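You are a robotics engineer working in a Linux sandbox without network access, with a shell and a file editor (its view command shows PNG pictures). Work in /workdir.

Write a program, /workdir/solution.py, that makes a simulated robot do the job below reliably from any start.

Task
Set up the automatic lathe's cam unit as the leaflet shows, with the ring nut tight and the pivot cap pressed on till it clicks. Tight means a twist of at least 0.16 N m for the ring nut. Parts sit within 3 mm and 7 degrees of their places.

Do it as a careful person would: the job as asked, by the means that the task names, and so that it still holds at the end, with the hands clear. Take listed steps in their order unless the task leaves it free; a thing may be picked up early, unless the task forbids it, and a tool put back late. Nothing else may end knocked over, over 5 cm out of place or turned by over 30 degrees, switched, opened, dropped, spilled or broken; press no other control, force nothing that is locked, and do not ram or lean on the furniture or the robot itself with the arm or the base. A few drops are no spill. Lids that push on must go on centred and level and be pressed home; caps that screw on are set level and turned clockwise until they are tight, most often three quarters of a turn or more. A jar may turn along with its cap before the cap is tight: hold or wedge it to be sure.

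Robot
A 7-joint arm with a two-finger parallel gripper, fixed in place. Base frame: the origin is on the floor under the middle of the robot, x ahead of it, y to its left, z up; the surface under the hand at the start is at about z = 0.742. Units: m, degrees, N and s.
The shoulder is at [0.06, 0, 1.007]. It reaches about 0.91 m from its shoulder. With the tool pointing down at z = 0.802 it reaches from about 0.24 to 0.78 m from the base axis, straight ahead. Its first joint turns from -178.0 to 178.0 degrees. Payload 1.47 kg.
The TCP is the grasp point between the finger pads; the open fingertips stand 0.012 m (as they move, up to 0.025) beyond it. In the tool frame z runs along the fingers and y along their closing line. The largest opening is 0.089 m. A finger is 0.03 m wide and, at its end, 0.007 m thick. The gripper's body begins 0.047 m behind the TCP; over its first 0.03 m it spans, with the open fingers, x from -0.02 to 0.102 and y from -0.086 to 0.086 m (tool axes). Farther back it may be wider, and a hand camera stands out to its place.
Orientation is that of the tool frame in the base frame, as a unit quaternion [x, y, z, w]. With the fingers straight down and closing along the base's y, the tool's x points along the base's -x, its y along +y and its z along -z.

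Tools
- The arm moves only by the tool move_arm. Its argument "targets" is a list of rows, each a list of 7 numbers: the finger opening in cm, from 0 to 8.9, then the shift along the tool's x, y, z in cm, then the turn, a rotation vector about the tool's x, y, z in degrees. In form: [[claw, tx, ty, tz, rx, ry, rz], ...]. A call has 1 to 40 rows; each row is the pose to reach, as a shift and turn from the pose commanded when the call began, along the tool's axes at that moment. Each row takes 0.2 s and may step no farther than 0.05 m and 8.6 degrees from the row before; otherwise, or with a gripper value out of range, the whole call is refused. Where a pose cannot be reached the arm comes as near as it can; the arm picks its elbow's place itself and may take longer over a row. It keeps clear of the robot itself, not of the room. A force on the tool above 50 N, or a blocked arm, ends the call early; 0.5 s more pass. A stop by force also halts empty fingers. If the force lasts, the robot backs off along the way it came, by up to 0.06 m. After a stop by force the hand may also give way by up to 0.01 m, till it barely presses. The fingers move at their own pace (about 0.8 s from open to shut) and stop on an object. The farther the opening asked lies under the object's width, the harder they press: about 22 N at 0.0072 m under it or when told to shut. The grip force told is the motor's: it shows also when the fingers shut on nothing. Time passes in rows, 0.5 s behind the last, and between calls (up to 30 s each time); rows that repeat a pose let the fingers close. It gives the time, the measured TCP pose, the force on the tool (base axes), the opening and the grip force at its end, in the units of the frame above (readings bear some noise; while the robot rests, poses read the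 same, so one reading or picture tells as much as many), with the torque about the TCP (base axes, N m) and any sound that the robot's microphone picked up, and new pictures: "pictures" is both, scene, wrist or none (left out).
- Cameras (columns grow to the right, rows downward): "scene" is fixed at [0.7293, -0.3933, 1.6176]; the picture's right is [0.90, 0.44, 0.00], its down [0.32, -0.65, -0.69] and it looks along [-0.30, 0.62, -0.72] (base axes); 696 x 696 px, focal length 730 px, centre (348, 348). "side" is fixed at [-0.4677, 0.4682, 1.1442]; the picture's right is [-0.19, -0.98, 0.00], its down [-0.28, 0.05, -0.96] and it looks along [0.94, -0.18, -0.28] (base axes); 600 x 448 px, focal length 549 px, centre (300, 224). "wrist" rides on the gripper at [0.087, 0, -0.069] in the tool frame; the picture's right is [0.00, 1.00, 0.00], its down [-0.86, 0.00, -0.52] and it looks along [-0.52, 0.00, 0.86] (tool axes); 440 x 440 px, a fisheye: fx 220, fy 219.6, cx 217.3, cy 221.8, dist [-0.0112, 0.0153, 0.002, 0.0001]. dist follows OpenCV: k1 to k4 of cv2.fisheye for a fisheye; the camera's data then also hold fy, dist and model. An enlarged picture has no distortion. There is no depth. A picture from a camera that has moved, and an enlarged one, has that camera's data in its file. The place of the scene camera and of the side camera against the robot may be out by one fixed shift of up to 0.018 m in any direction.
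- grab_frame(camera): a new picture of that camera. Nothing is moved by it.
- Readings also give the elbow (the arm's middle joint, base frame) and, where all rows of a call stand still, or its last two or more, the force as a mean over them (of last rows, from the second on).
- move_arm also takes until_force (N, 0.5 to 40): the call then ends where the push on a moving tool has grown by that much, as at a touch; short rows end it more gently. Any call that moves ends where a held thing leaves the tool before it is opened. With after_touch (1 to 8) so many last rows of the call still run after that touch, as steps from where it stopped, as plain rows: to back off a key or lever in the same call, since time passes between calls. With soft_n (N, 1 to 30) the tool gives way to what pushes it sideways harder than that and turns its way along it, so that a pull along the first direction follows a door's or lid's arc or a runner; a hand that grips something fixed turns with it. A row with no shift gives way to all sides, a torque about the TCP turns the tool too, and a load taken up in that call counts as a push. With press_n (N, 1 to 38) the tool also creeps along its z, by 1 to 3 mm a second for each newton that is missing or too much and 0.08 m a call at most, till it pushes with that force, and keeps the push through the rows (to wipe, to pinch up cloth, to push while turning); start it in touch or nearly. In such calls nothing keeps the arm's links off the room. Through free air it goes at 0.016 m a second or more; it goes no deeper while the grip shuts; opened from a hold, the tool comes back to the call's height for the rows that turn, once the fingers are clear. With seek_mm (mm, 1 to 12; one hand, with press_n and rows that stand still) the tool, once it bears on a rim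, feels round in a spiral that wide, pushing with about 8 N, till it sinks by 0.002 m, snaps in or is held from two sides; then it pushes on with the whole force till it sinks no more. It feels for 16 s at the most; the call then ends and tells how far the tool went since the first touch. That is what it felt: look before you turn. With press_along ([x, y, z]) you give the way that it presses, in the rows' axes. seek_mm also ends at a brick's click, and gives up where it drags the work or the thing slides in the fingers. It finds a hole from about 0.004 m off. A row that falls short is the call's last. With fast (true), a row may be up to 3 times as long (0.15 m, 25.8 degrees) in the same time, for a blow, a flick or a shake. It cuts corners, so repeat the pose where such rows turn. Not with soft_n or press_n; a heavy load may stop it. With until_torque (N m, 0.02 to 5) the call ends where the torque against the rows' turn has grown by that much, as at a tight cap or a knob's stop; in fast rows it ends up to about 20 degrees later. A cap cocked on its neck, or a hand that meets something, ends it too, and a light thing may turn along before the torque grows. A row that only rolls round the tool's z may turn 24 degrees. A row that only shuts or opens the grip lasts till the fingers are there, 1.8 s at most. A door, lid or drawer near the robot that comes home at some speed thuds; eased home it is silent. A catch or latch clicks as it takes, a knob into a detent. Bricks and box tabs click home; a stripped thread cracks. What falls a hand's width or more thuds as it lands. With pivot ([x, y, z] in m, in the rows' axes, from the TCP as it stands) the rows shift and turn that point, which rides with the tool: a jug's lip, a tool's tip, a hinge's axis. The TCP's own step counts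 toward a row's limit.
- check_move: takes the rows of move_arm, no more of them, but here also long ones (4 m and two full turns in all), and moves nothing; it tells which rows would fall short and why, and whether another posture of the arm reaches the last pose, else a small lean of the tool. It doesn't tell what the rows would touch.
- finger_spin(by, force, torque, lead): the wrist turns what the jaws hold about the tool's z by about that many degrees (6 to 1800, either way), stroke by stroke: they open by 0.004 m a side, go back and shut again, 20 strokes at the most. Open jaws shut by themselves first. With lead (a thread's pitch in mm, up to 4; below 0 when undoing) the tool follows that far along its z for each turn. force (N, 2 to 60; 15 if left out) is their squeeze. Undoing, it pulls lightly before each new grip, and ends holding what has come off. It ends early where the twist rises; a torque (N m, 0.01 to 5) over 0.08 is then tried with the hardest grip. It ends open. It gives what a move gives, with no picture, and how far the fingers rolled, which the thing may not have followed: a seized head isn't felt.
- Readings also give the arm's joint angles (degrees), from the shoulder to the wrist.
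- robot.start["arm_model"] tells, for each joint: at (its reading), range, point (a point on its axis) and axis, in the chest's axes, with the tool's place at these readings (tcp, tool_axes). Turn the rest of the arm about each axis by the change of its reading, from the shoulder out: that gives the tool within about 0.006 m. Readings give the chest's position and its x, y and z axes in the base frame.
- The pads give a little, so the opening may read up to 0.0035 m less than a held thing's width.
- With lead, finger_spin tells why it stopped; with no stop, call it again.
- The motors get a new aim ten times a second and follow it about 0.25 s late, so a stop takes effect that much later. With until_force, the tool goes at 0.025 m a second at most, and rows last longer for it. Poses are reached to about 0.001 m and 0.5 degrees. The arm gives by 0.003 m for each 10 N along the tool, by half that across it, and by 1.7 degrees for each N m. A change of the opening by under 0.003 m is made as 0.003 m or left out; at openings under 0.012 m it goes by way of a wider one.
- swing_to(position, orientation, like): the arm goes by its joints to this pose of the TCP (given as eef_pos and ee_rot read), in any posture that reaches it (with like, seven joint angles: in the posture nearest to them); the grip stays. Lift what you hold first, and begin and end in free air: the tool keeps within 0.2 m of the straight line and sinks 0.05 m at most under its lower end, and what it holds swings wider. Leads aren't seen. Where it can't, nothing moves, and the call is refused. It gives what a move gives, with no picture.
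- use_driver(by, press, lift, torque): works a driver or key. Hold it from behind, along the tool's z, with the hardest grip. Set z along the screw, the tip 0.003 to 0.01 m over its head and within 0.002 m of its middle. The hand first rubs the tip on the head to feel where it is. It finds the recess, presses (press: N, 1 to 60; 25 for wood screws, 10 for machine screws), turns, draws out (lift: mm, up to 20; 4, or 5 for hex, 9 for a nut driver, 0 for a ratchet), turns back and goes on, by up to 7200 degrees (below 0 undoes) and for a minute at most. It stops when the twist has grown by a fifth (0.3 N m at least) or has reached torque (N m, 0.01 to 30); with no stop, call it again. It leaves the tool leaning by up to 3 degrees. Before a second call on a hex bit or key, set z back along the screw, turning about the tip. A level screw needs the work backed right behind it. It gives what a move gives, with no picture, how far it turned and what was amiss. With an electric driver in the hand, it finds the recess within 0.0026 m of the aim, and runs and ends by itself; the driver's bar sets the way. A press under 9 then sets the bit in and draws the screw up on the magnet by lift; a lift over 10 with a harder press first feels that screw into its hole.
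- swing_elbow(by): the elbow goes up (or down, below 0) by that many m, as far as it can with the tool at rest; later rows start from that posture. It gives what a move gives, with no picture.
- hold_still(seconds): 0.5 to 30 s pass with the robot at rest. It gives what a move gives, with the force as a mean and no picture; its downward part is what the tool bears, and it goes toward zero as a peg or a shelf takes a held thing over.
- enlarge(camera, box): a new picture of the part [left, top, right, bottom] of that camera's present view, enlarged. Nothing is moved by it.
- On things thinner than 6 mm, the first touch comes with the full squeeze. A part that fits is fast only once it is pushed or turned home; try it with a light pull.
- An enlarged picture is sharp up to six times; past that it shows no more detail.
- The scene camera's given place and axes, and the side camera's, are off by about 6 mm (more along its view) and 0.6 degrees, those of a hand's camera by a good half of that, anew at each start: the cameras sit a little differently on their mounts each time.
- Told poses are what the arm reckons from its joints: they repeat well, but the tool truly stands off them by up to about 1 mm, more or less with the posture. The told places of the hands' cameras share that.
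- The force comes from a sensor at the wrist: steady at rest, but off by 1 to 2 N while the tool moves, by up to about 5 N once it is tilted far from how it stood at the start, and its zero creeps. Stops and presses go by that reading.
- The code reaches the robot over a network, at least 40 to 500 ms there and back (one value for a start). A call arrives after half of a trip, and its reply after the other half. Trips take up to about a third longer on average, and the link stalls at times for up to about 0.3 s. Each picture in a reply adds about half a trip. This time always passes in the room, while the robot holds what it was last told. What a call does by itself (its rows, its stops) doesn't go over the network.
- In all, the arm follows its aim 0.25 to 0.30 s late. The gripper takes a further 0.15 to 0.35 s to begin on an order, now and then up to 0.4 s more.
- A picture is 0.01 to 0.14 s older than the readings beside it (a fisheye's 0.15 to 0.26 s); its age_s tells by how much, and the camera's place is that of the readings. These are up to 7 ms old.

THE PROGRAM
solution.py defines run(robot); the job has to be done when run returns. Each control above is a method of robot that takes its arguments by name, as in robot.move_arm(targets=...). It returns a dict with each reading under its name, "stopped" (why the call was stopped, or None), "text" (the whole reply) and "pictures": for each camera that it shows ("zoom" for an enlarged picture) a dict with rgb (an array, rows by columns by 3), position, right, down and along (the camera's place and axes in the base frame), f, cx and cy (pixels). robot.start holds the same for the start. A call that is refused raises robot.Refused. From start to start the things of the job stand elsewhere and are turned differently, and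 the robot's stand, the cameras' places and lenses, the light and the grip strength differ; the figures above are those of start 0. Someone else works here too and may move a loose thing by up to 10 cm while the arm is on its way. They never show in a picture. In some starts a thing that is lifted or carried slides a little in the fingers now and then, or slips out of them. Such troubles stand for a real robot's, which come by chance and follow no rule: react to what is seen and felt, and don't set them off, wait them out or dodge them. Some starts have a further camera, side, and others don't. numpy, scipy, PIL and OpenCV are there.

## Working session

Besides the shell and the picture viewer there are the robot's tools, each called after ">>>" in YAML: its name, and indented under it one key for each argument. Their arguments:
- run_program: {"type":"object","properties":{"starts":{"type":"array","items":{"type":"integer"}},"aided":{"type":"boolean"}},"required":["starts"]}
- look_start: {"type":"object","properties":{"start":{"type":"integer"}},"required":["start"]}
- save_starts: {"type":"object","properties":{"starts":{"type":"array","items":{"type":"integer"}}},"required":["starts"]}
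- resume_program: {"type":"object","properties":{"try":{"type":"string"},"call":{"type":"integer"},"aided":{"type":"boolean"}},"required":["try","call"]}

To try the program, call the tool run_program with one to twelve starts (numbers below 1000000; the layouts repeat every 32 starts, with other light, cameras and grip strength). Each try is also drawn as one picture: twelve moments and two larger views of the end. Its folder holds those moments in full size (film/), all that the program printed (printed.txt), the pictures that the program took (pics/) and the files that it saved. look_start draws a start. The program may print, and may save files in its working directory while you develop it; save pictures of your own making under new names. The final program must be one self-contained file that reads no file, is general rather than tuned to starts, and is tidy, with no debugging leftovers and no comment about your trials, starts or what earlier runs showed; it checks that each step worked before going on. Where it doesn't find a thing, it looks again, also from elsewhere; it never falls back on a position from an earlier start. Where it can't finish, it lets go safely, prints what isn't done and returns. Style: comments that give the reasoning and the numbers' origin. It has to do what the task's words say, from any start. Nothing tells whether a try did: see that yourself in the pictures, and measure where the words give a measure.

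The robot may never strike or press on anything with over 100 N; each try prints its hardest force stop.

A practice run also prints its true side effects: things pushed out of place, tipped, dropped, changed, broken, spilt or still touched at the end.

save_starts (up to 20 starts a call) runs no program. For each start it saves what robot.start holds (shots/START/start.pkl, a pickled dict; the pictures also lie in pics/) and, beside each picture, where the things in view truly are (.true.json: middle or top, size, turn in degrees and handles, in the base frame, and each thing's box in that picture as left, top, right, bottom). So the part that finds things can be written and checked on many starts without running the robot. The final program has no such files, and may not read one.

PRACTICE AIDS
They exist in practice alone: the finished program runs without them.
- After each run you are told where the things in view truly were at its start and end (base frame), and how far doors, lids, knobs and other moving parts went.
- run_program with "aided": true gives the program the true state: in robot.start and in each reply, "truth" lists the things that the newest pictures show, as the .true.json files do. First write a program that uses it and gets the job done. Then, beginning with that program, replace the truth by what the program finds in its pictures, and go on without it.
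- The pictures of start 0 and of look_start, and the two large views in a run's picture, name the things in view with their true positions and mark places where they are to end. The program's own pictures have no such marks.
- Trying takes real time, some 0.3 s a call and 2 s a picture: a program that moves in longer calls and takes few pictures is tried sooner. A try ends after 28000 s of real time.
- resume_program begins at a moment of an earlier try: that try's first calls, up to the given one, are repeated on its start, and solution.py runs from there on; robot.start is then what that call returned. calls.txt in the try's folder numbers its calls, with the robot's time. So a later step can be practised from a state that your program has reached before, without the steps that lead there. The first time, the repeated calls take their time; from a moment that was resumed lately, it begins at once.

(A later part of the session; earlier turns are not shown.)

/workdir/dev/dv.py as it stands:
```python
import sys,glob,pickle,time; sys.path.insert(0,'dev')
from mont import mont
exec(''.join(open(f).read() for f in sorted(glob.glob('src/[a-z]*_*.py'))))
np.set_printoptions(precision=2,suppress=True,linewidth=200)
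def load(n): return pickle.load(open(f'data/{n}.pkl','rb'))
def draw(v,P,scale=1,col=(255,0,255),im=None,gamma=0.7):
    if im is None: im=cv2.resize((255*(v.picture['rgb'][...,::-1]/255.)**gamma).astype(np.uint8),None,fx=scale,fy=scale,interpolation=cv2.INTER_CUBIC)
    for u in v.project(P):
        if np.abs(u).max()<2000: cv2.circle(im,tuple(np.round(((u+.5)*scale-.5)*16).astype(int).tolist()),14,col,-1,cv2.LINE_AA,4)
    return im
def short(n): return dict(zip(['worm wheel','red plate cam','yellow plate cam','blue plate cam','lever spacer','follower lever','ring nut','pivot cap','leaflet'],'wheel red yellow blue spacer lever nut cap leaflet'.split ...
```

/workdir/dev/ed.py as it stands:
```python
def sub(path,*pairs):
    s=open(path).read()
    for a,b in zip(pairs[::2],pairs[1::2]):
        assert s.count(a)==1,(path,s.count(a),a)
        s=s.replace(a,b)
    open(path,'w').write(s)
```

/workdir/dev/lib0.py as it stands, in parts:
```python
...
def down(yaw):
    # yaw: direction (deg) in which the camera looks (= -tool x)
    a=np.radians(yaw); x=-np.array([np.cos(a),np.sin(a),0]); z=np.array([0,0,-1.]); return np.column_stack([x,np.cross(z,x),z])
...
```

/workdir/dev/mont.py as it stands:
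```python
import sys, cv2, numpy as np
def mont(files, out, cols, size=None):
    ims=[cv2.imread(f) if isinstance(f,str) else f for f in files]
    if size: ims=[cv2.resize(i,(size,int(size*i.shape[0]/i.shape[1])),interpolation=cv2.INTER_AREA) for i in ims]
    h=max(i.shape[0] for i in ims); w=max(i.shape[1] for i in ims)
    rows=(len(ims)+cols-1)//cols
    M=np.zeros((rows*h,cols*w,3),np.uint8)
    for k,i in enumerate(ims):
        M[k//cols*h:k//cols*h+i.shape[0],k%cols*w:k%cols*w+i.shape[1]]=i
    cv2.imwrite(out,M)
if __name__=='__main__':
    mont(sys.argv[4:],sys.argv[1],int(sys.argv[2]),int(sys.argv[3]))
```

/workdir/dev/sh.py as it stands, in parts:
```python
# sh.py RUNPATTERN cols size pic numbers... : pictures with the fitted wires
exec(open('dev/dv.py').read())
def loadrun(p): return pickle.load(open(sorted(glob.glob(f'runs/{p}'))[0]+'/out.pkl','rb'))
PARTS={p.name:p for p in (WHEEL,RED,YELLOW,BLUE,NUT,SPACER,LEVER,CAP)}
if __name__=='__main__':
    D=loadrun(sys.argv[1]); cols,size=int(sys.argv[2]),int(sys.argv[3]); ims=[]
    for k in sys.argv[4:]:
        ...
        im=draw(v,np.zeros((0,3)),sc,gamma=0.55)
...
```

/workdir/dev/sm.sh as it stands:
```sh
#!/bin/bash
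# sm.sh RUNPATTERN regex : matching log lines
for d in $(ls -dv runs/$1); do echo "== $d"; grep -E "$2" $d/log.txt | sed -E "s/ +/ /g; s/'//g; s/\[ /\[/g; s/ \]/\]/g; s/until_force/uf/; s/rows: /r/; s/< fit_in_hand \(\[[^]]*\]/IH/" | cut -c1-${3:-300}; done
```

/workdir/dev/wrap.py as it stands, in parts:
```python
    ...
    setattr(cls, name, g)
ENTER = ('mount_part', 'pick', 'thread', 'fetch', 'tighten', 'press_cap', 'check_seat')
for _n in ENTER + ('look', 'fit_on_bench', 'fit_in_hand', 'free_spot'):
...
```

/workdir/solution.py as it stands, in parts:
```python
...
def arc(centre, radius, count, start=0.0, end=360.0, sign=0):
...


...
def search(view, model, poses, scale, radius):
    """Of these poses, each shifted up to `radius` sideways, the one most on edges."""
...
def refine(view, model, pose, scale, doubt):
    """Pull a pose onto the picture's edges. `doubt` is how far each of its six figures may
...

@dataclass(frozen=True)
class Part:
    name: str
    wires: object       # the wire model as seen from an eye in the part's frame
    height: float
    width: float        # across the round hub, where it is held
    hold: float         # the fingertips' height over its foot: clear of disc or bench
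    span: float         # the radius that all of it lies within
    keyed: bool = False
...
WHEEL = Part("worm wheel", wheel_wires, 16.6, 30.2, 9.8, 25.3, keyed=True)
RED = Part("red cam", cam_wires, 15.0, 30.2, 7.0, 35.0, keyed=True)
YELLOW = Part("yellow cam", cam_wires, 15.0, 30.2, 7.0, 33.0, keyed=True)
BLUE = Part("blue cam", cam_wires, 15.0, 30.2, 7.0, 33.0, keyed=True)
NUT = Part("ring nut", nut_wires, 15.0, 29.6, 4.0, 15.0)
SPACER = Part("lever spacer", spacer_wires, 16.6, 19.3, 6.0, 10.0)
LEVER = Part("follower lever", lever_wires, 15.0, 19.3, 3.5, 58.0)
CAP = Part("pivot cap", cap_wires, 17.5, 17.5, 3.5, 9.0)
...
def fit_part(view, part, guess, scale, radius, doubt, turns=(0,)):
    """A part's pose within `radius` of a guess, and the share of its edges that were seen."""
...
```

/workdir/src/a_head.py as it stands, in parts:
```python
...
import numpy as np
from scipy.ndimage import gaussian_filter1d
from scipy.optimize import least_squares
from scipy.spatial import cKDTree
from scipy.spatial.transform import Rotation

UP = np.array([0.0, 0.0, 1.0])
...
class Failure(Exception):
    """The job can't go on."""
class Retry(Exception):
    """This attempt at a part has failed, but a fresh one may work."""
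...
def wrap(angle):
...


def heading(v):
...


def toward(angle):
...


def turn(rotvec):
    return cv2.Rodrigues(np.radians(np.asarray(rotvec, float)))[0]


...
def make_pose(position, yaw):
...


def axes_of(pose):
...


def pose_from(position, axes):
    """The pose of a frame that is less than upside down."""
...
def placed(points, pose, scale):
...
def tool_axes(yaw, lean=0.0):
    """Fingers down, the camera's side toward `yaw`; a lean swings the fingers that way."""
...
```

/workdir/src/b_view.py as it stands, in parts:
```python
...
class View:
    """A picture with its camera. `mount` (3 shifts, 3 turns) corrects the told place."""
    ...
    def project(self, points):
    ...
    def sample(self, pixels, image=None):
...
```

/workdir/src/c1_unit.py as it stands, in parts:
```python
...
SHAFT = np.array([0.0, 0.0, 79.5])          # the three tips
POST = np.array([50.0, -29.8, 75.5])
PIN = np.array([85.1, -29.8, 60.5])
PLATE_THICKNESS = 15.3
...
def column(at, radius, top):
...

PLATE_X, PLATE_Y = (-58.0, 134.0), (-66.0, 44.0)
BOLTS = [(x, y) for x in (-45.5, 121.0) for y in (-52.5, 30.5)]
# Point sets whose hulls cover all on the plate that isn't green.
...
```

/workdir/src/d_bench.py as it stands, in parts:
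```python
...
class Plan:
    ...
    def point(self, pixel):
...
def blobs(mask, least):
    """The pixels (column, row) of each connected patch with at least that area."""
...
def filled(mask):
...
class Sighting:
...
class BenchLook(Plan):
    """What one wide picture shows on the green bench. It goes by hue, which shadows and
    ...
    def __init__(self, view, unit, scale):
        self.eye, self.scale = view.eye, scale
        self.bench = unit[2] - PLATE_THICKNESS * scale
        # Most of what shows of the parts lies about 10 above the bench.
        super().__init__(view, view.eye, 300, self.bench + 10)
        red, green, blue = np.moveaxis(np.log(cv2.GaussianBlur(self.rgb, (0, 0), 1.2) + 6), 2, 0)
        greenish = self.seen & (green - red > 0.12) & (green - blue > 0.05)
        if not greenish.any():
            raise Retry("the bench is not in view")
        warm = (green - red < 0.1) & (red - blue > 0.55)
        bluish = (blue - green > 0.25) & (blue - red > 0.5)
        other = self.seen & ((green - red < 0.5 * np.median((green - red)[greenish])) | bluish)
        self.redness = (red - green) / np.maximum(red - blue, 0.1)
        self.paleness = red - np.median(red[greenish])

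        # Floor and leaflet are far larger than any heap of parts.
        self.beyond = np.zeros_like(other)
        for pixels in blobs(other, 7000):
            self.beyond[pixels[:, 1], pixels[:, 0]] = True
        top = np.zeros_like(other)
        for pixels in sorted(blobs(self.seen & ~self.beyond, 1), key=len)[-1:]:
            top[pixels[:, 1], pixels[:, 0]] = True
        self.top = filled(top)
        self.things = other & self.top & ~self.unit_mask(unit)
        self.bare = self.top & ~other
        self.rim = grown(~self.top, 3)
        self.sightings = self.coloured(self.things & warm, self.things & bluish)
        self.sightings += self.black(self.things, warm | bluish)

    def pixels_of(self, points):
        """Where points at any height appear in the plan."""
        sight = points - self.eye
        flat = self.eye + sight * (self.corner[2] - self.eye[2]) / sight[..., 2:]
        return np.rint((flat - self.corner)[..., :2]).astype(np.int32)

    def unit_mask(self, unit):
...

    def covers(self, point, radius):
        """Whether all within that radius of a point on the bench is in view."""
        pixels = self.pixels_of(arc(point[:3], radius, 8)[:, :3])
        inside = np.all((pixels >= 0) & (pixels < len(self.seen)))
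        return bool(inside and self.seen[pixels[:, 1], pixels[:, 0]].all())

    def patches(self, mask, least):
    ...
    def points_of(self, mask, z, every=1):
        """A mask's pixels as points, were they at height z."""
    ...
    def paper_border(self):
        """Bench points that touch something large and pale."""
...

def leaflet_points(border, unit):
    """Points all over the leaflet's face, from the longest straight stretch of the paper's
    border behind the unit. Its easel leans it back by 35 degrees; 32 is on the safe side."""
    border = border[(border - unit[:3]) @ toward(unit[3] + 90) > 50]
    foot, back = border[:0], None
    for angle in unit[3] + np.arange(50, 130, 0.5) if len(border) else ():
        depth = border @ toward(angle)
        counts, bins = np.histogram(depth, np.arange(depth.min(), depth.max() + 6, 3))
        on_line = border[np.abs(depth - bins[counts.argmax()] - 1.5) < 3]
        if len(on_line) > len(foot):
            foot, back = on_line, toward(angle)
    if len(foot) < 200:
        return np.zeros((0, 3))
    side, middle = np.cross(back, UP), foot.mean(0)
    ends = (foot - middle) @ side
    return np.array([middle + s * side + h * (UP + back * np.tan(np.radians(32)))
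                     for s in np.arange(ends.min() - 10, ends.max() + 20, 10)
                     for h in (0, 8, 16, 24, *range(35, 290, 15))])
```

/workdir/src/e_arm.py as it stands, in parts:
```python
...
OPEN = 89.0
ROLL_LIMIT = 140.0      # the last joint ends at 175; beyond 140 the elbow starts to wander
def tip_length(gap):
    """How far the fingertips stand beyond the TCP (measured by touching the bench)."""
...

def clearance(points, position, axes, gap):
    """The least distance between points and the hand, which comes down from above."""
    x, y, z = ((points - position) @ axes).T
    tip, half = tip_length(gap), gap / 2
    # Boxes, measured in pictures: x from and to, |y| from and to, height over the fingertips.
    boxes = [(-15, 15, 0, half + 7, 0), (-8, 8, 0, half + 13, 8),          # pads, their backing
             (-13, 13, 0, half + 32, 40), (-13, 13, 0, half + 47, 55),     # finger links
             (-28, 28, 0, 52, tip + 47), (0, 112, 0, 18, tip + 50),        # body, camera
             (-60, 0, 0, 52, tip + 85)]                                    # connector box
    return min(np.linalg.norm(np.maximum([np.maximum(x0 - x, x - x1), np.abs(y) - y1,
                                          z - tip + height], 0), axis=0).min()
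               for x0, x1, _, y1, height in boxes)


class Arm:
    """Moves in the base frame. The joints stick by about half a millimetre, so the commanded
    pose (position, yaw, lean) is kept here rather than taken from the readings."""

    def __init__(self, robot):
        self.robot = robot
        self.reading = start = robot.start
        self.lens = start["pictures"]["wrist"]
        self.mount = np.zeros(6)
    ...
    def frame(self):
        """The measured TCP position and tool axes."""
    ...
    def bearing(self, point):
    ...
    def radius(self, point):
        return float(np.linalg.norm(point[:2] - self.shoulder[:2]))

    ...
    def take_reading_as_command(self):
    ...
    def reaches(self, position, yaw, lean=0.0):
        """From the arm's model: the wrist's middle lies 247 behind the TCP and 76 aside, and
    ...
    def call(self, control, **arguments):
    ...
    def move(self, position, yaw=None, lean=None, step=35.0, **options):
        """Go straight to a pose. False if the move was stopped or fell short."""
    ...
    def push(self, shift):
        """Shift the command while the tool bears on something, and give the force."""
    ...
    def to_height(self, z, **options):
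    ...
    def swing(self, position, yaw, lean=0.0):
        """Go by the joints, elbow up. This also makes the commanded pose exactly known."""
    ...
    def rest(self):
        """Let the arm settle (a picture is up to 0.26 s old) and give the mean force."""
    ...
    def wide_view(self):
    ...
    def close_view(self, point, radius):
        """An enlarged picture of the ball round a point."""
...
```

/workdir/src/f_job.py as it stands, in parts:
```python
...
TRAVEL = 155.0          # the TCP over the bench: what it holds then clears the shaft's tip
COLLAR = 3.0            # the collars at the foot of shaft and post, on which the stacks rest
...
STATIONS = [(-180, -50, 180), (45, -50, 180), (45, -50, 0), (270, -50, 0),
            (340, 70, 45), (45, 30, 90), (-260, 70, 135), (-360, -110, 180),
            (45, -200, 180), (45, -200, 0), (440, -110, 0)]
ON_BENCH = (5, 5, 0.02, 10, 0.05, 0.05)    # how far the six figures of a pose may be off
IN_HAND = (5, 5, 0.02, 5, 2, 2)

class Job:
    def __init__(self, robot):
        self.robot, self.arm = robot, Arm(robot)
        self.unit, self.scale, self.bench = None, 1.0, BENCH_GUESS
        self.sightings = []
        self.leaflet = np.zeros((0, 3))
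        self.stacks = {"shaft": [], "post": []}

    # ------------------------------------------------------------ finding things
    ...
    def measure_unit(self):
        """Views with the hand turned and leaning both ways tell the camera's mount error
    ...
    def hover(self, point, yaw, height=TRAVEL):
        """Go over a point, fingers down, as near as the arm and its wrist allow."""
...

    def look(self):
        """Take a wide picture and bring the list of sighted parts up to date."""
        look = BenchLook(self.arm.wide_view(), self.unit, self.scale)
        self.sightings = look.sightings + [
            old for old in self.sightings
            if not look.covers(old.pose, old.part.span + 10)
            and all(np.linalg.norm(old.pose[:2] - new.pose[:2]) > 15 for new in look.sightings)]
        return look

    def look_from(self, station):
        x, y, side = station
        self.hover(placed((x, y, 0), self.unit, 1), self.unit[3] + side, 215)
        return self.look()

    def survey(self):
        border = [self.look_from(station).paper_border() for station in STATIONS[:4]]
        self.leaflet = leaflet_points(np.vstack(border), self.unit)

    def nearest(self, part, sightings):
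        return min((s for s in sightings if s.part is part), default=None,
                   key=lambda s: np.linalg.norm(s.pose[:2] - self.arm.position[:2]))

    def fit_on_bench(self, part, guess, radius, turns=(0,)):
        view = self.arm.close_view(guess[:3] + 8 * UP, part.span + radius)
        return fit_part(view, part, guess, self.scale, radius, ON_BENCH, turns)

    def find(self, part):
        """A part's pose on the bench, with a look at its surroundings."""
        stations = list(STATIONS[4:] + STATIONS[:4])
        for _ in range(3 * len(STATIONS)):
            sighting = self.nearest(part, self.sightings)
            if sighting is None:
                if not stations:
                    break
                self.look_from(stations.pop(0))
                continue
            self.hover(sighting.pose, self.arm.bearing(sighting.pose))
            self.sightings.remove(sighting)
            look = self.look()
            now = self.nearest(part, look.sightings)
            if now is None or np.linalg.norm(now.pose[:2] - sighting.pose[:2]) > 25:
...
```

```bash
cd /workdir && grep -A22 -m1 '> mount_part ring nut' runs/013_start0/log.txt | sed -E 's/ +/ /g' | tail -15 | cut -c1-200; tail -1 runs/013_start0/log.txt; n=$(grep -A22 -m1 '> mount_part ring nut' runs/013_start0/log.txt | grep -o 'pic[0-9]*' | tr -d 'pic' | tr '\n' ' '); python3 dev/sh.py '013_start0' 2 480 $n; python3 -c "
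exec(open('dev/sh.py').read().split('if __name')[0])
D=loadrun('013_start0'); print((np.array([644,189,749])-D['unit'][:3])@axes_of(D['unit'])/D['scale'])
for c in (0,2,3,4,5,6,7,8,9,10,11,12,13,14,15):
    D=load(f'c{c}'); T=[t for t in D['truth'] if t['name']!='leaflet']
    for t in T:
        q=(np.array(t['centre'])*1000-D['unit'][:3])@axes_of(D['unit'])/D['scale']; d=np.hypot(max(-58-q[0],q[0]-134,0),max(-66-q[1],q[1]-44,0))
        if d<42: print(c,short(t['name']),round(d),q[:2].round(),end='; ')
"
```

```text
 err [ 0.4 -0.18 0.54] [ 0.13 -0.1 0.03] True
 #252 t408.6 hold_ {} [642.6 191.4 896.3] F [-0.61 -0.3 -0.07] T [ 0.04 -0.09 -0.01] gap 88.8/0 q3,7 -3,-1 
< look look[follower lever [781. 131.], ring nut [643. 190.]] 
 #254 t410.7 hold_ {} [642.6 191.4 896.4] F [-0.58 -0.27 -0.09] T [ 0.02 -0.08 -0.01] gap 88.8/0 q3,7 -3,-1 
< fit_on_bench ([644.15 189.44 740.76 167.35 0. 0.02] 0.92) pic43
> pick ring nut [644.15 189.44 740.76 167.35 0. 0.02] 377.35
 #256 t413.2 move_ {'rows': 1} [644.9 189.1 896. ] F [-0.5 -0.1 -0.1] T [ 0.01 -0.08 -0.01] gap 44.0/0 q3,7 -3,-1 
 err [ 0.75 -0.34 0.24] [ 0.15 -0.21 -0.26] True
 #257 t415.6 move_ {'rows': 7} [644.4 189.1 799.2] F [-0.5 -0.5 0.3] T [ 0.08 -0.08 0. ] gap 44.0/0 q3,7 -3,-1 
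 err [ 0.25 -0.34 0.01] [ 0.15 -0.21 -0.15] True
 #258 t417.0 hold_ {} [644.3 188.9 799.3] F [-0.56 -0.48 0.09] T [ 0.06 -0.06 -0.01] gap 44.0/0 q3,7 -3,-1 
< fit_on_bench ([643.77 189.01 740.75 150.85 0.01 0.02] 0.93) pic44
 #260 t420.4 move_ {'until_force': 5, 'rows': 11} [644.8 189.1 779.7] F [-0.9 -0.7 0.7] T [ 0.07 -0.06 -0.01] gap 44.0/0 q3,7 -2,-1 {'stopped': 'stopped in row 10: FORCE'}
 err [ 1.03 0.09 10.51] [ 0.26 -0.19 -0.26] False
! pick Retry('the fingers met something')
UNIT [538.86 298.11 756.17 318.53   0.     0.  ] 1.0076669448666564
[149.88 -12.05  -7.12]
0 lever 36 [155. -95.]; 0 nut 16 [150. -12.]; 2 nut 20 [-78. -35.]; 3 wheel 38 [96. 82.]; 3 red 35 [-93.  21.]; 3 nut 29 [163.  35.]; 4 nut 23 [121.  67.]; 5 wheel 36 [-46.  80.]; 5 cap 21 [-52. -87.]; 6 wheel 30 [24. 74.]; 7 blue 35 [ 9. 79.]; 7 lever 38 [172. -34.]; 8 red 26 [-78.  61.]; 8 nut 35 [ 1. 79.]; 9 lever 36 [-84. -91.]; 10 cap 30 [-88. -65.]; 12 wheel 31 [-79.  67.]; 12 spacer 9 [143. -34.]; 13 wheel 40 [-98.  27.]; 14 cap 31 [125.  75.]; 15 wheel 28 [-86.  -6.]; 15 spacer 6 [140. -47.]; 
```

View /workdir/view/sh.png

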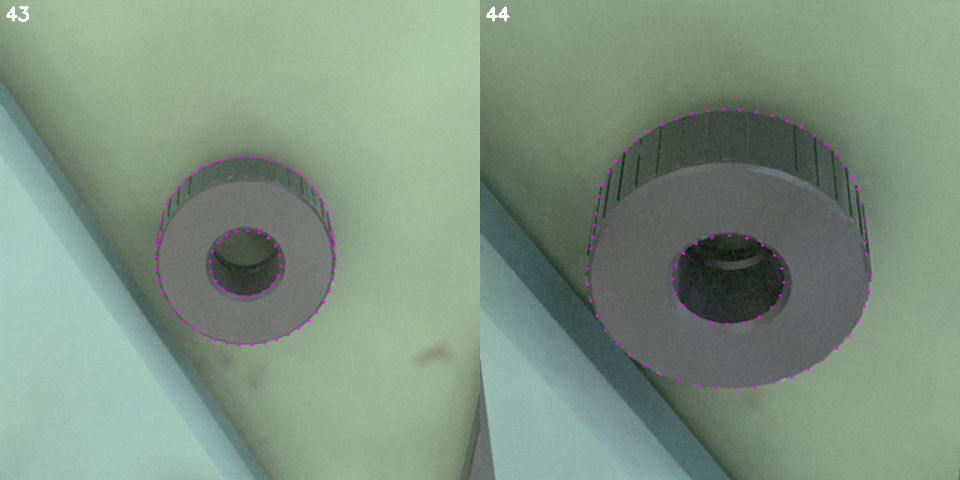

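```bash
cd /workdir && cat > /tmp/a.py <<'E'
exec(open('dev/dv.py').read())
ims=[]
for c,k in ((0,7),(12,7),(15,7),(5,7)):
    D=load(f'c{c}'); s=D['scale']; d=D['out'][k+1]; v=View(d['pic'],D['mount'])
    x,y=np.meshgrid(np.arange(-80,160,.4),np.arange(70,-90,-.4))
    im=np.clip(v.sample(v.project(placed(np.dstack([x,y,0*x]),D['unit'],s))),0,255).astype(np.uint8)[...,::-1].copy()
    P=lambda a,b:(int((a+80)/.4),int((70-b)/.4))
    cv2.rectangle(im,P(-58,-66),P(134,44),(0,0,255))
    for b in BOLTS: cv2.circle(im,P(*b),2,(0,0,255),-1)
    ims.append(im); print((v.eye-D['unit'][:3])@axes_of(D['unit']))
cv2.imwrite('view/a.png',np.vstack([np.hstack(ims[:2]),np.hstack(ims[2:])]))
E
python3 /tmp/a.py
```

```text
[134.97 -51.49 273.71]
[133.94 -46.48 268.57]
[132.87 -47.47 271.21]
[132.75 -50.93 270.03]
```

View /workdir/view/a.png

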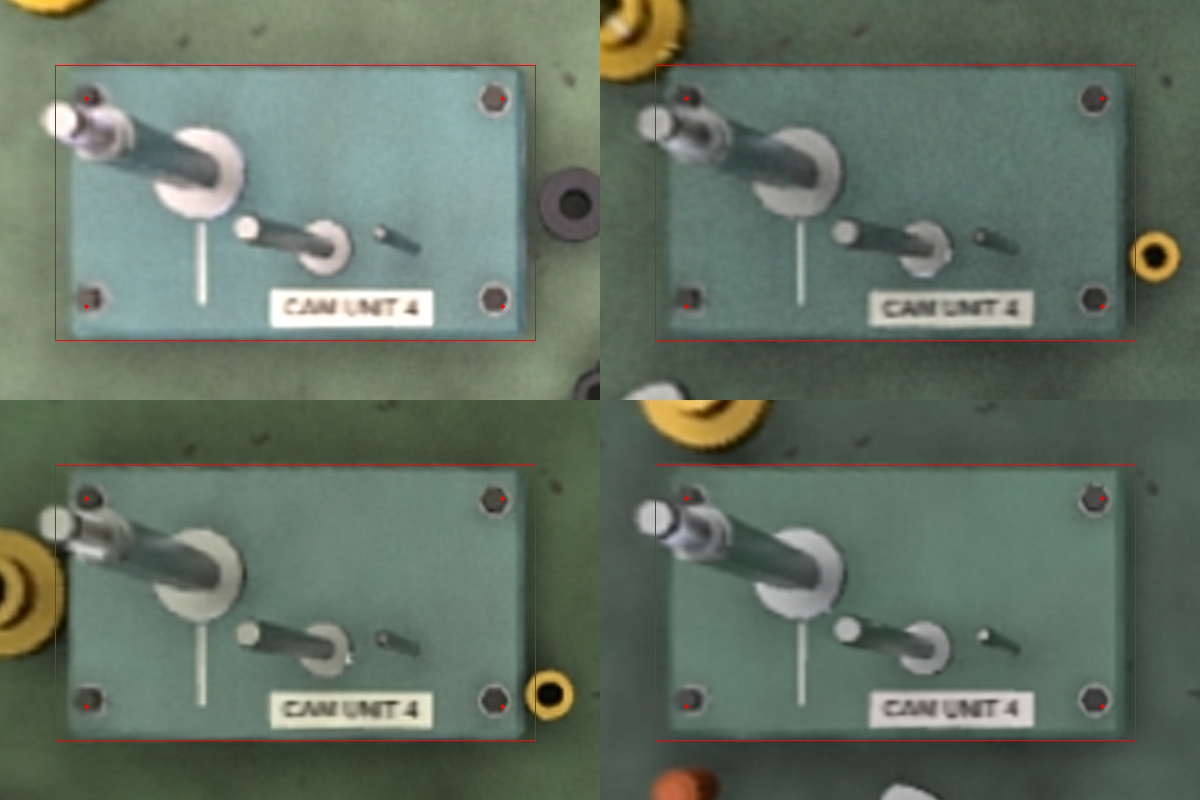

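```bash
cd /workdir && dev/sm.sh '013*' 't[0-9.]+ finge' 300 | sed -E 's/\{by.*lead: 1.5\}//; s/the twist at the wrist//' ; for d in runs/013*; do grep '< thread' $d/log.txt | awk '{printf $3" "}'; tail -1 $d/log.txt | awk '{print $NF}'; done
```

```text
== runs/013_start0
== runs/013_start5
 #253 t376.9 finge  [420.7 408.1 864.6] F [-0.32 0.21 0.] T [-0.06 0.01 -0.01] gap 47.3/0 q3,7 -22,171 {fingers rolled: 720.0, strokes: 5}
 #254 t430.1 finge  [421. 407.6 861.3] F [-0.11 0.14 -0.02] T [0. 0.03 0.] gap 47.3/0 q3,7 -23,172 {fingers rolled: 720.0, strokes: 5}
 #255 t483.2 finge  [421.7 407.9 857.4] F [-0.25 0.14 -0.05] T [-0.02 -0.03 0.01] gap 47.3/0 q3,7 -22,171 {fingers rolled: 720.0, strokes: 5}
 #256 t508.8 finge  [421.6 407.7 856.2] F [-0.17 0.06 -0.08] T [-0.01 -0.03 0.01] gap 47.3/0 q3,7 -7,105 {stopped:  rose to the torque asked for, fingers rolled: 139.0, strokes: 3}
== runs/013_start9
 #248 t424.8 finge  [467.3 357.5 849.9] F [-0.07 -0.2 0.41] T [0.05 0.03 0.01] gap 43.9/0 q3,7 -27,172 {fingers rolled: 720.0, strokes: 5}
 #249 t476.4 finge  [467.6 357.3 847.] F [-0.3 -0.24 0.52] T [0.05 -0.03 0.] gap 43.9/0 q3,7 -28,172 {fingers rolled: 720.0, strokes: 5}
 #250 t528.5 finge  [467.5 357.2 843.8] F [-0.23 -0.17 0.43] T [0.05 0.01 0.] gap 43.9/0 q3,7 -28,172 {fingers rolled: 720.0, strokes: 5}
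 #251 t574.8 finge  [466.6 357.3 842.1] F [-0.21 -0.2 0.38] T [0.04 0.03 -0.01] gap 44.5/0 q3,7 -7,28 {stopped:  rose to the torque asked for, fingers rolled: 422.0, strokes: 5}
== runs/013_start10
 #249 t372.5 finge  [459.8 344.5 849.2] F [-0.39 0. 0.05] T [0.01 -0.02 -0.02] gap 45.2/0 q3,7 -25,172 {fingers rolled: 720.0, strokes: 5}
 #250 t424.1 finge  [459.8 344.7 846.8] F [-0.21 -0.06 0.08] T [0.02 -0.02 -0.02] gap 45.2/0 q3,7 -26,172 {fingers rolled: 720.0, strokes: 5}
 #251 t476.1 finge  [459.7 344.3 843.9] F [-0.13 -0.05 0.17] T [-0.02 0.02 -0.02] gap 45.2/0 q3,7 -27,172 {fingers rolled: 720.0, strokes: 5}
 #252 t497.4 finge  [459.6 344.2 844.1] F [-0.08 -0.09 0.22] T [0. 0.02 -0.03] gap 45.2/0 q3,7 1,12 {stopped:  rose to the torque asked for, fingers rolled: 1.0, strokes: 2}
0.06 0.31 -0.09 -0.33 0.19 0.46 -0.04 0.34 1.39 1.0076669448666564
0.55 0.47 0.08 -0.06 10.25 0.56 0.41 0.18 -0.21 1.46 1.025561848653403
2.93 0.22 0.03 0.02 11.60 1.09 0.19 0.22 -0.30 3.44 1.0726326802698687
0.28 0.30 0.40 -0.49 12.00 0.15 0.23 0.06 0.15 1.70 0.9986900550269254
```

```bash
cd /workdir && ls runs | tail -5 && sed -n 1,40p src/f_job.py | head -5 && cat dev/wrap.py | head -30 | tail -12
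```

```text
012_start4
013_start0
013_start10
013_start5
013_start9
# ---------------------------------------------------------------- the job

TRAVEL = 155.0          # the TCP over the bench: what it holds then clears the shaft's tip
COLLAR = 3.0            # the collars at the foot of shaft and post, on which the stacks rest
# Where to look at the bench from, in the unit's frame: x, y and the camera's side.
                extra = {a: b for a, b in out.items() if a not in ('eef_pos','ee_rot','wrist_force','ft_torque','finger_gap','finger_force','joint angles','time','text','truth','pictures','elbow','chest position','chest axes','mean force') and b is not None and not a.startswith(('joints', 'stopped in'))}
                if 'stopped' in extra: extra['stopped'] = extra['stopped'].replace('the force on the tool changed by as much as was asked', 'FORCE').split('; the commanded')[0]
                kk = {a: b for a, b in k.items() if a not in ('targets', 'position', 'orientation', 'like', 'seconds')}
                if 'targets' in k: kk['rows'] = len(k['targets'])
                log(f'   #{s.n} t{out["time"]:.1f} {name[:5]}', kk, 1000 * np.array(out['eef_pos']), 'F', np.array(out.get('mean force', out['wrist_force'])), 'T', np.array(out['ft_torque']), f'gap {1000*out["finger_gap"]:.1f}/{out["finger_force"]:.0f} q3,7 {out["joint angles"][2]:.0f},{out["joint angles"][6]:.0f}', extra or '')
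            return out
        return call
JOB = []
def brief(v):
    if isinstance(v, Part): return v.name
    if isinstance(v, (tuple, list)): return '(' + ' '.join(brief(x) for x in v[:8]) + ')'
    if isinstance(v, np.ndarray): return str(v) if v.size <= 8 else ('R' + str(pose_from(np.zeros(3), np.diag([1, -1, -1]) @ v)[3:]) if v.shape == (3, 3) else f'<{v.shape}>')
```

```bash
cd /workdir && python3 - <<'E'
import sys; sys.path.insert(0,'dev')
from ed import sub
sub('src/c1_unit.py','(-58.0, 134.0), (-66.0, 44.0)','(-55.5, 129.5), (-62.5, 43.0)','for x in (-45.5, 121.0) for y in (-52.5, 30.5)','for x in (-43.5, 117.5) for y in (-49.5, 30.5)')
s=open('src/e_arm.py').read()
a=s.index('def clearance'); b=s.index('class Arm')
s=s[:a]+'''def clearance(points, position, axes, gap):
    """The least distance of points from the hand and its way down; below 0 inside it."""
    x, y, z = ((points - position) @ axes).T
    tip, half = tip_length(gap), gap / 2
    # Boxes, measured in pictures: x from and to, half width, height over the fingertips.
    boxes = [(-15, 15, half + 7, 0), (-8, 8, half + 13, 8),          # pads, their backing
             (-13, 13, half + 32, 40), (-13, 13, half + 47, 55),     # finger links
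             (-28, 28, 52, tip + 47), (0, 112, 18, tip + 50),        # body, camera
             (-60, 0, 52, tip + 85)]                                 # connector box
    out = np.array([[np.maximum(x0 - x, x - x1), np.abs(y) - width, z - tip + height]
                    for x0, x1, width, height in boxes])
    return np.min(np.linalg.norm(np.maximum(out, 0), axis=1) + np.minimum(out.max(1), 0))


'''+s[b:]
open('src/e_arm.py','w').write(s)
sub('src/d_bench.py','''        self.beyond = np.zeros_like(other)
        for pixels in blobs(other, 7000):
            self.beyond[pixels[:, 1], pixels[:, 0]] = True
        top = np.zeros_like(other)
        for pixels in sorted(blobs(self.seen & ~self.beyond, 1), key=len)[-1:]:
            top[pixels[:, 1], pixels[:, 0]] = True
        self.top = filled(top)
        self.things = other & self.top & ~self.unit_mask(unit)
        self.bare = self.top & ~other
''','''        self.beyond = self.mask_of(blobs(other, 7000))
        self.top = filled(self.mask_of(sorted(blobs(self.seen & ~self.beyond, 1), key=len)[-1:]))
        # Stains on the bench are under 80 square mm.
        self.things = self.mask_of(blobs(other & self.top & ~self.unit_mask(unit), 80))
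''','''    def pixels_of(''','''    def mask_of(self, patches):
        mask = np.zeros_like(self.seen)
        for pixels in patches:
            mask[pixels[:, 1], pixels[:, 0]] = True
        return mask

    def pixels_of(''','''        pixels = self.pixels_of(arc(point[:3], radius, 8)[:, :3])
        inside = np.all((pixels >= 0) & (pixels < len(self.seen)))
        return bool(inside and self.seen[pixels[:, 1], pixels[:, 0]].all())
''','''        return bool(self.read(self.seen, arc(point[:3], radius, 8)[:, :3]).all())
''','''    def covers(''','''    def read(self, mask, points):
        """A mask's values where these points appear; false outside the plan."""
        pixels = np.clip(self.pixels_of(points) + 1, 0, len(mask) + 1)
        return np.pad(mask, 1)[pixels[..., 1], pixels[..., 0]]

    def covers(''','''def leaflet_points(''','''class BenchMap:
    """What the looks so far have shown: where parts lie and where the bench is bare."""
    CELL = 4

    def __init__(self, unit, scale):
        x, y = np.meshgrid(np.arange(-400, 480, self.CELL), np.arange(-300, 160, self.CELL))
        self.points = placed(np.dstack([x, y, 0 * x - PLATE_THICKNESS * scale]), unit, 1)
        self.plate = ((x / scale > PLATE_X[0]) & (x / scale < PLATE_X[1])
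                      & (y / scale > PLATE_Y[0]) & (y / scale < PLATE_Y[1]))
        self.bare = np.zeros_like(self.plate)
        self.sightings = []

    def update(self, look):
        seen = look.read(look.seen, self.points)
        self.bare[seen] = look.read(look.top & ~look.things, self.points)[seen]
        self.sightings = look.sightings + [
            old for old in self.sightings
            if not look.covers(old.pose, old.part.span + 10)
            and all(apart(old.pose, new.pose) > 15 for new in look.sightings)]

    def free_spots(self, radius):
        """Points with that much bare bench round them, and how much there is."""
        free = self.CELL * distance_transform_edt(np.pad(self.bare & ~self.plate, 1))[1:-1, 1:-1]
        return self.points[free > radius], free[free > radius]


def leaflet_points(''')
sub('src/a_head.py','import gaussian_filter1d','import distance_transform_edt, gaussian_filter1d','from scipy.spatial import cKDTree\n','','''def turn(rotvec)''','''def apart(a, b):
    """The distance between points or poses as seen from above."""
    return np.linalg.norm(a[..., :2] - b[..., :2], axis=-1)


def turn(rotvec)''')
sub('src/e_arm.py','float(np.linalg.norm(point[:2] - self.shoulder[:2]))','apart(point, self.shoulder)')
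s=open('src/f_job.py').read()
head=s[:s.index('    def look(self)')].replace('''        self.sightings = []
''','''        self.map = None
        self.held = None        # a held part's place and axes in the tool frame
''').replace('''ON_BENCH =''','''RODS = {"shaft": (SHAFT, 9.3), "post": (POST, 4.6), "pin": (PIN, 2.6)}      # tip and radius
# Shifts and turns to try where a part catches on a rim: the chamfers take up half a mm.
NUDGES = [(0 * UP, 0.0)] * 2 + [(r * toward(a + 40 * r), twist * (-1) ** k)
                                for r, twist in ((0.7, 0.0), (0.7, 1.5), (1.4, 0.0), (2.1, 0.0))
                                for k, a in enumerate((0, 180, 60, 240, 120, 300))]
ON_BENCH =''').replace('''class Job:''','''@dataclass(frozen=True)
class Grip:
    side: float             # where the camera is, as an angle in the part's frame
    lean: float = 0.0
    shift: float = 0.0      # of the pads toward that side, to keep their other edge clear


class Job:''')
open('src/f_job.py','w').write(head+'''    def look(self):
        look = BenchLook(self.arm.wide_view(), self.unit, self.scale)
        self.map.update(look)
        return look

    def look_from(self, station):
        x, y, side = station
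        self.hover(placed((x, y, 0), self.unit, 1), self.unit[3] + side, 215)
        return self.look()

    def survey(self):
        self.map = BenchMap(self.unit, self.scale)
        border = [self.look_from(station).paper_border() for station in STATIONS[:4]]
        self.leaflet = leaflet_points(np.vstack(border), self.unit)

    def nearest(self, part, sightings):
        return min((s for s in sightings if s.part is part), default=None,
                   key=lambda s: apart(s.pose, self.arm.position))

    def fit_on_bench(self, part, guess, radius, turns=(0,)):
        view = self.arm.close_view(guess[:3] + 8 * UP, part.span + radius)
        return fit_part(view, part, guess, self.scale, radius, ON_BENCH, turns)

    def find(self, part):
        """A part's pose on the bench, with a look at its surroundings."""
        self.arm.grip(OPEN)
        self.arm.swing(self.above(self.arm.position) + 10 * UP, self.arm.yaw, self.arm.lean)
        stations = STATIONS[4:] + STATIONS[:4]
        for _ in range(3 * len(STATIONS)):
            sighting = self.nearest(part, self.map.sightings)
            if sighting is None:
                if not stations:
                    break
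                self.look_from(stations.pop(0))
                continue
            self.hover(sighting.pose, self.arm.bearing(sighting.pose))
            self.map.sightings.remove(sighting)
            look = self.look()
            now = self.nearest(part, look.sightings)
            if now is None or apart(now.pose, sighting.pose) > 25:
                continue
            turns = [a + b for a in (0, 180) for b in (-4, -2, 0, 2, 4)] if part is LEVER else [0]
            pose, share = self.fit_on_bench(part, now.pose, 14, turns)
            self.map.sightings.remove(now)
            if share > 0.45:
                return pose, look
        raise Failure(f"the {part.name} is nowhere to be seen")

    # ------------------------------------------------------------ planning a grip

    def seat_of(self, rod):
        """The pose of the next part on the shaft or the post."""
        x, y, _ = RODS[rod][0]
        z = COLLAR + sum(part.height for part in self.stacks[rod])
        return make_pose(placed((x, y, z), self.unit, self.scale), self.unit[3])

    def above(self, point):
        return np.array([*point[:2], self.bench + TRAVEL])

    def fixed_points(self, without=None):
        """Points on the plate, on all that stands on it, and on the leaflet."""
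        points = [[(x, y, 0) for x in np.linspace(*PLATE_X, 62) for y in np.linspace(*PLATE_Y, 36)],
                  *(column(at, 7, 6) for at in BOLTS)]
        for rod in RODS.keys() - {without}:
            tip, radius = RODS[rod]
            rings, z = [(z, radius) for z in np.linspace(0, tip[2], 16)], COLLAR
            for part in self.stacks.get(rod, ()):
                rings += [(z + 6, part.span), (z + part.height, part.width / 2)]
                z += part.height
            points += [arc([*tip[:2], z], r, 8 + int(r))[:, :3] for z, r in rings if r < 40]
        return np.vstack([placed(np.vstack(points), self.unit, self.scale), self.leaflet])

    def surroundings(self, part, pose, look):
        """Points on all that is near a part on the bench; other parts are up to 19 high."""
        points = look.points_of(look.things, self.bench + 10, 2)
        x, y, _ = ((points - pose[:3]) @ axes_of(pose) / self.scale).T
        own = (np.hypot(x, y) < part.span + 7) & ((np.abs(y) < 16) | (part is not LEVER))
        points = np.vstack([points[~own] + 9 * UP, self.fixed_points()])
        distance = apart(points, pose)
        return points[distance <= max(200, distance.min())]

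    def hand_pose(self, part, pose, grip):
        """The TCP's position, yaw and lean for this grip on a part."""
        axes = tool_axes(pose[3] + grip.side, grip.lean)
        # Only fingers that stand beside a lever can go lower than its arm.
        hold = 7.0 if part is LEVER and grip.side % 180 else part.hold
        # It is the lower corner of a leaning pad that has to keep that height.
        height = hold * self.scale + 15 * abs(axes[2, 0]) - grip.shift * axes[2, 0]
        tips = pose[:3] + height * UP + grip.shift * axes[:, 0]
        return tips - tip_length(part.width) * axes[:, 2], pose[3] + grip.side, grip.lean

    def merit(self, part, pose, grip, points):
        """How good a grip is: above 0 if it keeps clear of these points, and the higher the
        more room it has and the plainer it is."""
        at, yaw, lean = self.hand_pose(part, pose, grip)
        roll = abs(self.arm.roll(at, yaw))
        if roll > ROLL_LIMIT or not self.arm.reaches(self.above(at), yaw, lean):
            return -np.inf
        free = clearance(points, at, tool_axes(yaw, lean), part.width * self.scale + 14)
        if free < 1.5:
            return free - 1.5
        return 20 + min(free, 8) - roll / 100 - abs(lean) / 5 - abs(grip.shift) / 2.5 * (not lean)

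    def grip_for_seat(self, part, pose, points, rod):
        """The best upright grip that also suits the seat, and the seat; None if there is none."""
        seat, fixed = self.seat_of(rod), self.fixed_points(without=rod)
        sides = (0, 180) if part is LEVER else range(0, 360, 10)
        here = {grip: self.merit(part, pose, grip, points)
                for grip in (Grip(side, 0, shift) for side in sides for shift in (0, -4, 4, -8, 8))}
        if not part.keyed and part is not LEVER:
            # A round part may sit any way round.
            grip = max(here, key=here.get)
            here = {grip: here[grip]}
            seat = max((make_pose(seat[:3], a) for a in sides),
                       key=lambda turned: self.merit(part, turned, grip, fixed))
        both = {grip: min(here[grip], self.merit(part, seat, grip, fixed)) for grip in here}
        grip = max(both, key=both.get)
        return (grip, seat) if both[grip] > 0 else None

    def any_grip(self, part, pose, points):
        grips = [Grip(side, lean, shift) for side in range(0, 360, 10) for lean in range(-45, 46, 5)
                 for shift in ((9 * np.sign(lean),) if lean else (0, -9, 9))]
        merits = [self.merit(part, pose, grip, points) for grip in grips]
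        if max(merits) == -np.inf:
            raise Failure(f"the {part.name} is out of reach")
        return grips[np.argmax(merits)]

    # ------------------------------------------------------------ handling a part

    def pick(self, part, pose, grip):
        """Grip a part on the bench, with a last look on the way down."""
        arm, width = self.arm, part.width * self.scale
        at, yaw, lean = self.hand_pose(part, pose, grip)
        arm.opening = width + 14
        if not (arm.move(self.above(at), yaw, lean) and arm.move(at + 30 * UP, step=15)):
            raise Retry("the way to it is blocked")
        seen, share = self.fit_on_bench(part, pose, 5)
        if share < 0.45 or part.keyed and abs(wrap(seen[3] - pose[3])) > 5:
            raise Retry("it is no longer where it was")
        pose = make_pose(seen[:3], pose[3])
        if not arm.move(*self.hand_pose(part, pose, grip), step=3, until_force=5):
            raise Retry("the fingers met something")
        arm.grip(width - 8)
        self.check_grip(part)
        self.held = self.to_hand(pose)

    def holds(self, part):
        return -4.0 < self.arm.gap - part.width * self.scale < 2.0

    def check_grip(self, part):
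        if not self.holds(part):
            raise Retry("it is not in the fingers")

    def to_hand(self, pose):
        at, axes = self.arm.frame
        return (pose[:3] - at) @ axes, axes.T @ axes_of(pose)

    def held_pose(self):
        at, axes = self.arm.frame
        return pose_from(at + axes @ self.held[0], axes @ self.held[1])

    def fit_in_hand(self, part, doubt):
        view = self.arm.close_view(self.held_pose()[:3] + 8 * UP, 50 if part is LEVER else 24)
        at, axes = self.arm.frame
        model = part.model(self.scale)

        def between_pads(view, pose):
            wires = model(view, pose)
            aside = (placed(wires[:, :3], pose, self.scale) - at) @ axes[:, 1]
            return wires[np.abs(aside) < part.width * self.scale / 2 - 1]

        guess = search(view, between_pads, [self.held_pose()], self.scale, 6)
        return refine(view, between_pads, guess, self.scale, np.array(doubt, float))

    def carry(self, part, point, yaw):
        self.arm.to_height(self.bench + TRAVEL, step=20)
        self.check_grip(part)
        self.arm.move(self.above(point), yaw)
        self.check_grip(part)

    def let_go(self):
        self.held = None
        self.arm.grip(self.arm.gap + 8)
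        self.arm.to_height(max(self.bench + TRAVEL, self.arm.position[2]), step=15)

    def lay_down(self, part, grip):
        """Put a held part on an open stretch of the bench that is in easy reach."""
        arm = self.arm
        spots, free = self.map.free_spots(part.span * self.scale + 10)
        if not len(spots):
            raise Failure("there is no free place on the bench")
        spot = spots[np.argmax(np.minimum(free, part.span + 35) - apart(spots, arm.position) / 30
                               - np.maximum(np.abs(arm.radius(spots) - 530) - 100, 0))]
        yaw = arm.bearing(spot) - arm.roll(arm.position, arm.yaw)
        at = self.hand_pose(part, make_pose(spot, yaw - grip.side), grip)[0]
        self.carry(part, at, yaw)
        arm.move(at + 30 * UP, step=20)
        if arm.move(at + 4 * UP, step=3, until_force=4):
            arm.move(at - 3 * UP, step=1, until_force=4)
        self.let_go()
        self.map.sightings.append(Sighting(part, make_pose(spot, 0)))

    def put_on(self, part, rod):
        pose, look = self.find(part)
        self.map.sightings.append(Sighting(part, pose))
        points = self.surroundings(part, pose, look)
        plan = self.grip_for_seat(part, pose, points, rod)
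        if plan is None:
            grip = self.any_grip(part, pose, points)
            self.pick(part, pose, grip)
            self.map.sightings.pop()
            self.lay_down(part, grip)
            return False
        grip, seat = plan
        self.pick(part, pose, grip)
        self.held = self.to_hand(self.fit_in_hand(part, ON_BENCH)[0])
        self.carry(part, *self.hand_pose(part, seat, grip)[:2])
        self.map.sightings.pop()
        if not self.thread(part, rod, seat):
            self.lay_down(part, grip)
            return False
        if part is NUT:
            self.tighten(seat)
        if part is CAP:
            self.press_cap(seat)
        self.let_go()
        self.check_seat(part, rod, seat)
        return True

    def thread(self, part, rod, seat):
        """Lower a held part over its rod, as far as it goes."""
        arm = self.arm
        tip = placed(RODS[rod][0], self.unit, self.scale)[2]
        before = self.held_pose()
        pose, share = self.fit_in_hand(part, IN_HAND)
        self.check_grip(part)
        if share < 0.45 or apart(self.to_hand(pose)[0], self.held[0]) > 1.5:
            return False
        self.held = self.to_hand(pose)
        yaw = arm.yaw + (wrap(seat[3] - pose[3]) if part.keyed or part is LEVER else 0)
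        seated = seat[2] + self.held[0][2]
        # The nut drops 3 to 4 onto its thread; the others are past all rims 6 over the seat.
        goal = tip - 2.0 + self.held[0][2] if part is NUT else seated + 6
        z = tip + 6 + self.held[0][2]
        for shift, twist in NUDGES:
            at = seat[:3] + shift - tool_axes(yaw + twist) @ self.held[0]
            arm.move([*at[:2], z], yaw + twist, step=10)
            arm.to_height(goal - 3 * (part is NUT), step=2, until_force=6)
            self.check_grip(part)
            if arm.frame[0][2] < goal + (0 if part is NUT else 2):
                break
            z = arm.frame[0][2] + 3
        else:
            return False
        if part is not NUT:
            # The gripper's body must stay over the tip: a low part may drop the last bit.
            arm.to_height(max(seated - 3, tip - 46), step=1, until_force=4)
        return True

    def tighten(self, seat):
        arm = self.arm
        pose = make_pose([*seat[:2], self.held_pose()[2]], arm.bearing(seat) + 70)
        arm.grip(arm.gap + 8)
        arm.move(*self.hand_pose(NUT, pose, Grip(0)))
        for _ in range(6):
            arm.call("finger_spin", by=720, force=15, torque=0.25, lead=1.5)
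            if arm.reading["stopped"]:
                break
        arm.take_reading_as_command()

    def press_cap(self, seat):
        arm = self.arm
        arm.grip(arm.gap + 8)
        top = seat[:3] + (CAP.height * self.scale + tip_length(0)) * UP
        arm.to_height(top[2] + 10, step=10)
        arm.grip(0)
        arm.move(top + 3 * UP, step=3)
        zero, force = arm.rest(), np.zeros(3)
        for _ in range(25):
            force = arm.push(np.array([*0.2 * force[:2], -2])) - zero
            if force[2] > 42 or any("snap" in sound for sound in arm.heard):
                break
        arm.move(top + 8 * UP, step=5)

    def check_seat(self, part, rod, seat):
        arm = self.arm
        arm.opening = OPEN
        yaw = self.unit[3] + (0 if arm.roll(arm.position, arm.yaw) > 0 else 180)
        self.hover(placed((25, -140, 0), self.unit, 1) - 60 * toward(yaw), yaw)
        view = arm.close_view(seat[:3] + 10 * UP, part.span + 10)
        tip, radius = RODS[rod]
        model = part.model(self.scale)

        def beside_rod(view, pose):
            wires = model(view, pose)
            eye = (view.eye - pose[:3]) @ axes_of(pose)
            ahead, aside, _ = (wires[:, :3] @ turn([0, 0, heading(eye)])).T
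            return wires[(ahead > 0) | (np.abs(aside) > radius + 1)]

        guess = search(view, beside_rod, [seat], self.scale, 3)
        pose, share = refine(view, beside_rod, guess, self.scale, np.array(ON_BENCH))
        return pose, share, (pose[:3] - seat[:3]) @ axes_of(self.unit), wrap(pose[3] - seat[3])


STEPS = [(WHEEL, "shaft"), (RED, "shaft"), (YELLOW, "shaft"), (BLUE, "shaft"), (NUT, "shaft"),
         (SPACER, "post"), (LEVER, "post"), (LEVER, "post"), (LEVER, "post"), (CAP, "post")]


def run(robot):
    job = Job(robot)
    job.measure_unit()
    job.survey()
    for part, rod in STEPS:
        for _ in range(6):
            try:
                if job.put_on(part, rod):
                    break
            except Retry as why:
                print(f"{part.name}: {why}")
                job.let_go()
        else:
            raise Failure(part.name)
        job.stacks[rod].append(part)
''')
sub('dev/wrap.py',"('mount_part', 'pick', 'thread', 'fetch',","('put_on', 'pick', 'thread', 'lay_down',","    if isinstance(v, Part): return v.name\n","    if isinstance(v, Part): return v.name\n    if isinstance(v, Grip): return f'G({v.side},{v.lean},{v.shift})'\n")
E
cat src/*.py dev/wrap.py > solution.py; python3 dev/t1.py | cut -c1-150 | grep -v '\[\] leaf'; python3 -m pyflakes solution.py 2>&1 | head
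```

```text
4 [4 4 3 3 7 2 4 5 5 3] [(4, 'lever spacer', array([556.43, 397.83]))] leaf [641.61 600.57 863.2 ] -54 460 0.9 r 562.0
5 [4 3 2 6 4 3 4 4 3 4] [(8, 'pivot cap', array([345.43, 577.04]))] leaf [603.26 590.81 870.23] -46 470 1.1 r 545.0
9 [3 4 4 4 4 4 2 3 6 4] [(3, 'follower lever', array([751.35, 331.22])), (9, 'yellow cam', array([234.29, 508.63])), (9, 'lever spacer', array([212.8 
[-389.35 -228.01   -9.19] [418.35 154.38  -5.89]
python3.13: No module named pyflakes
```

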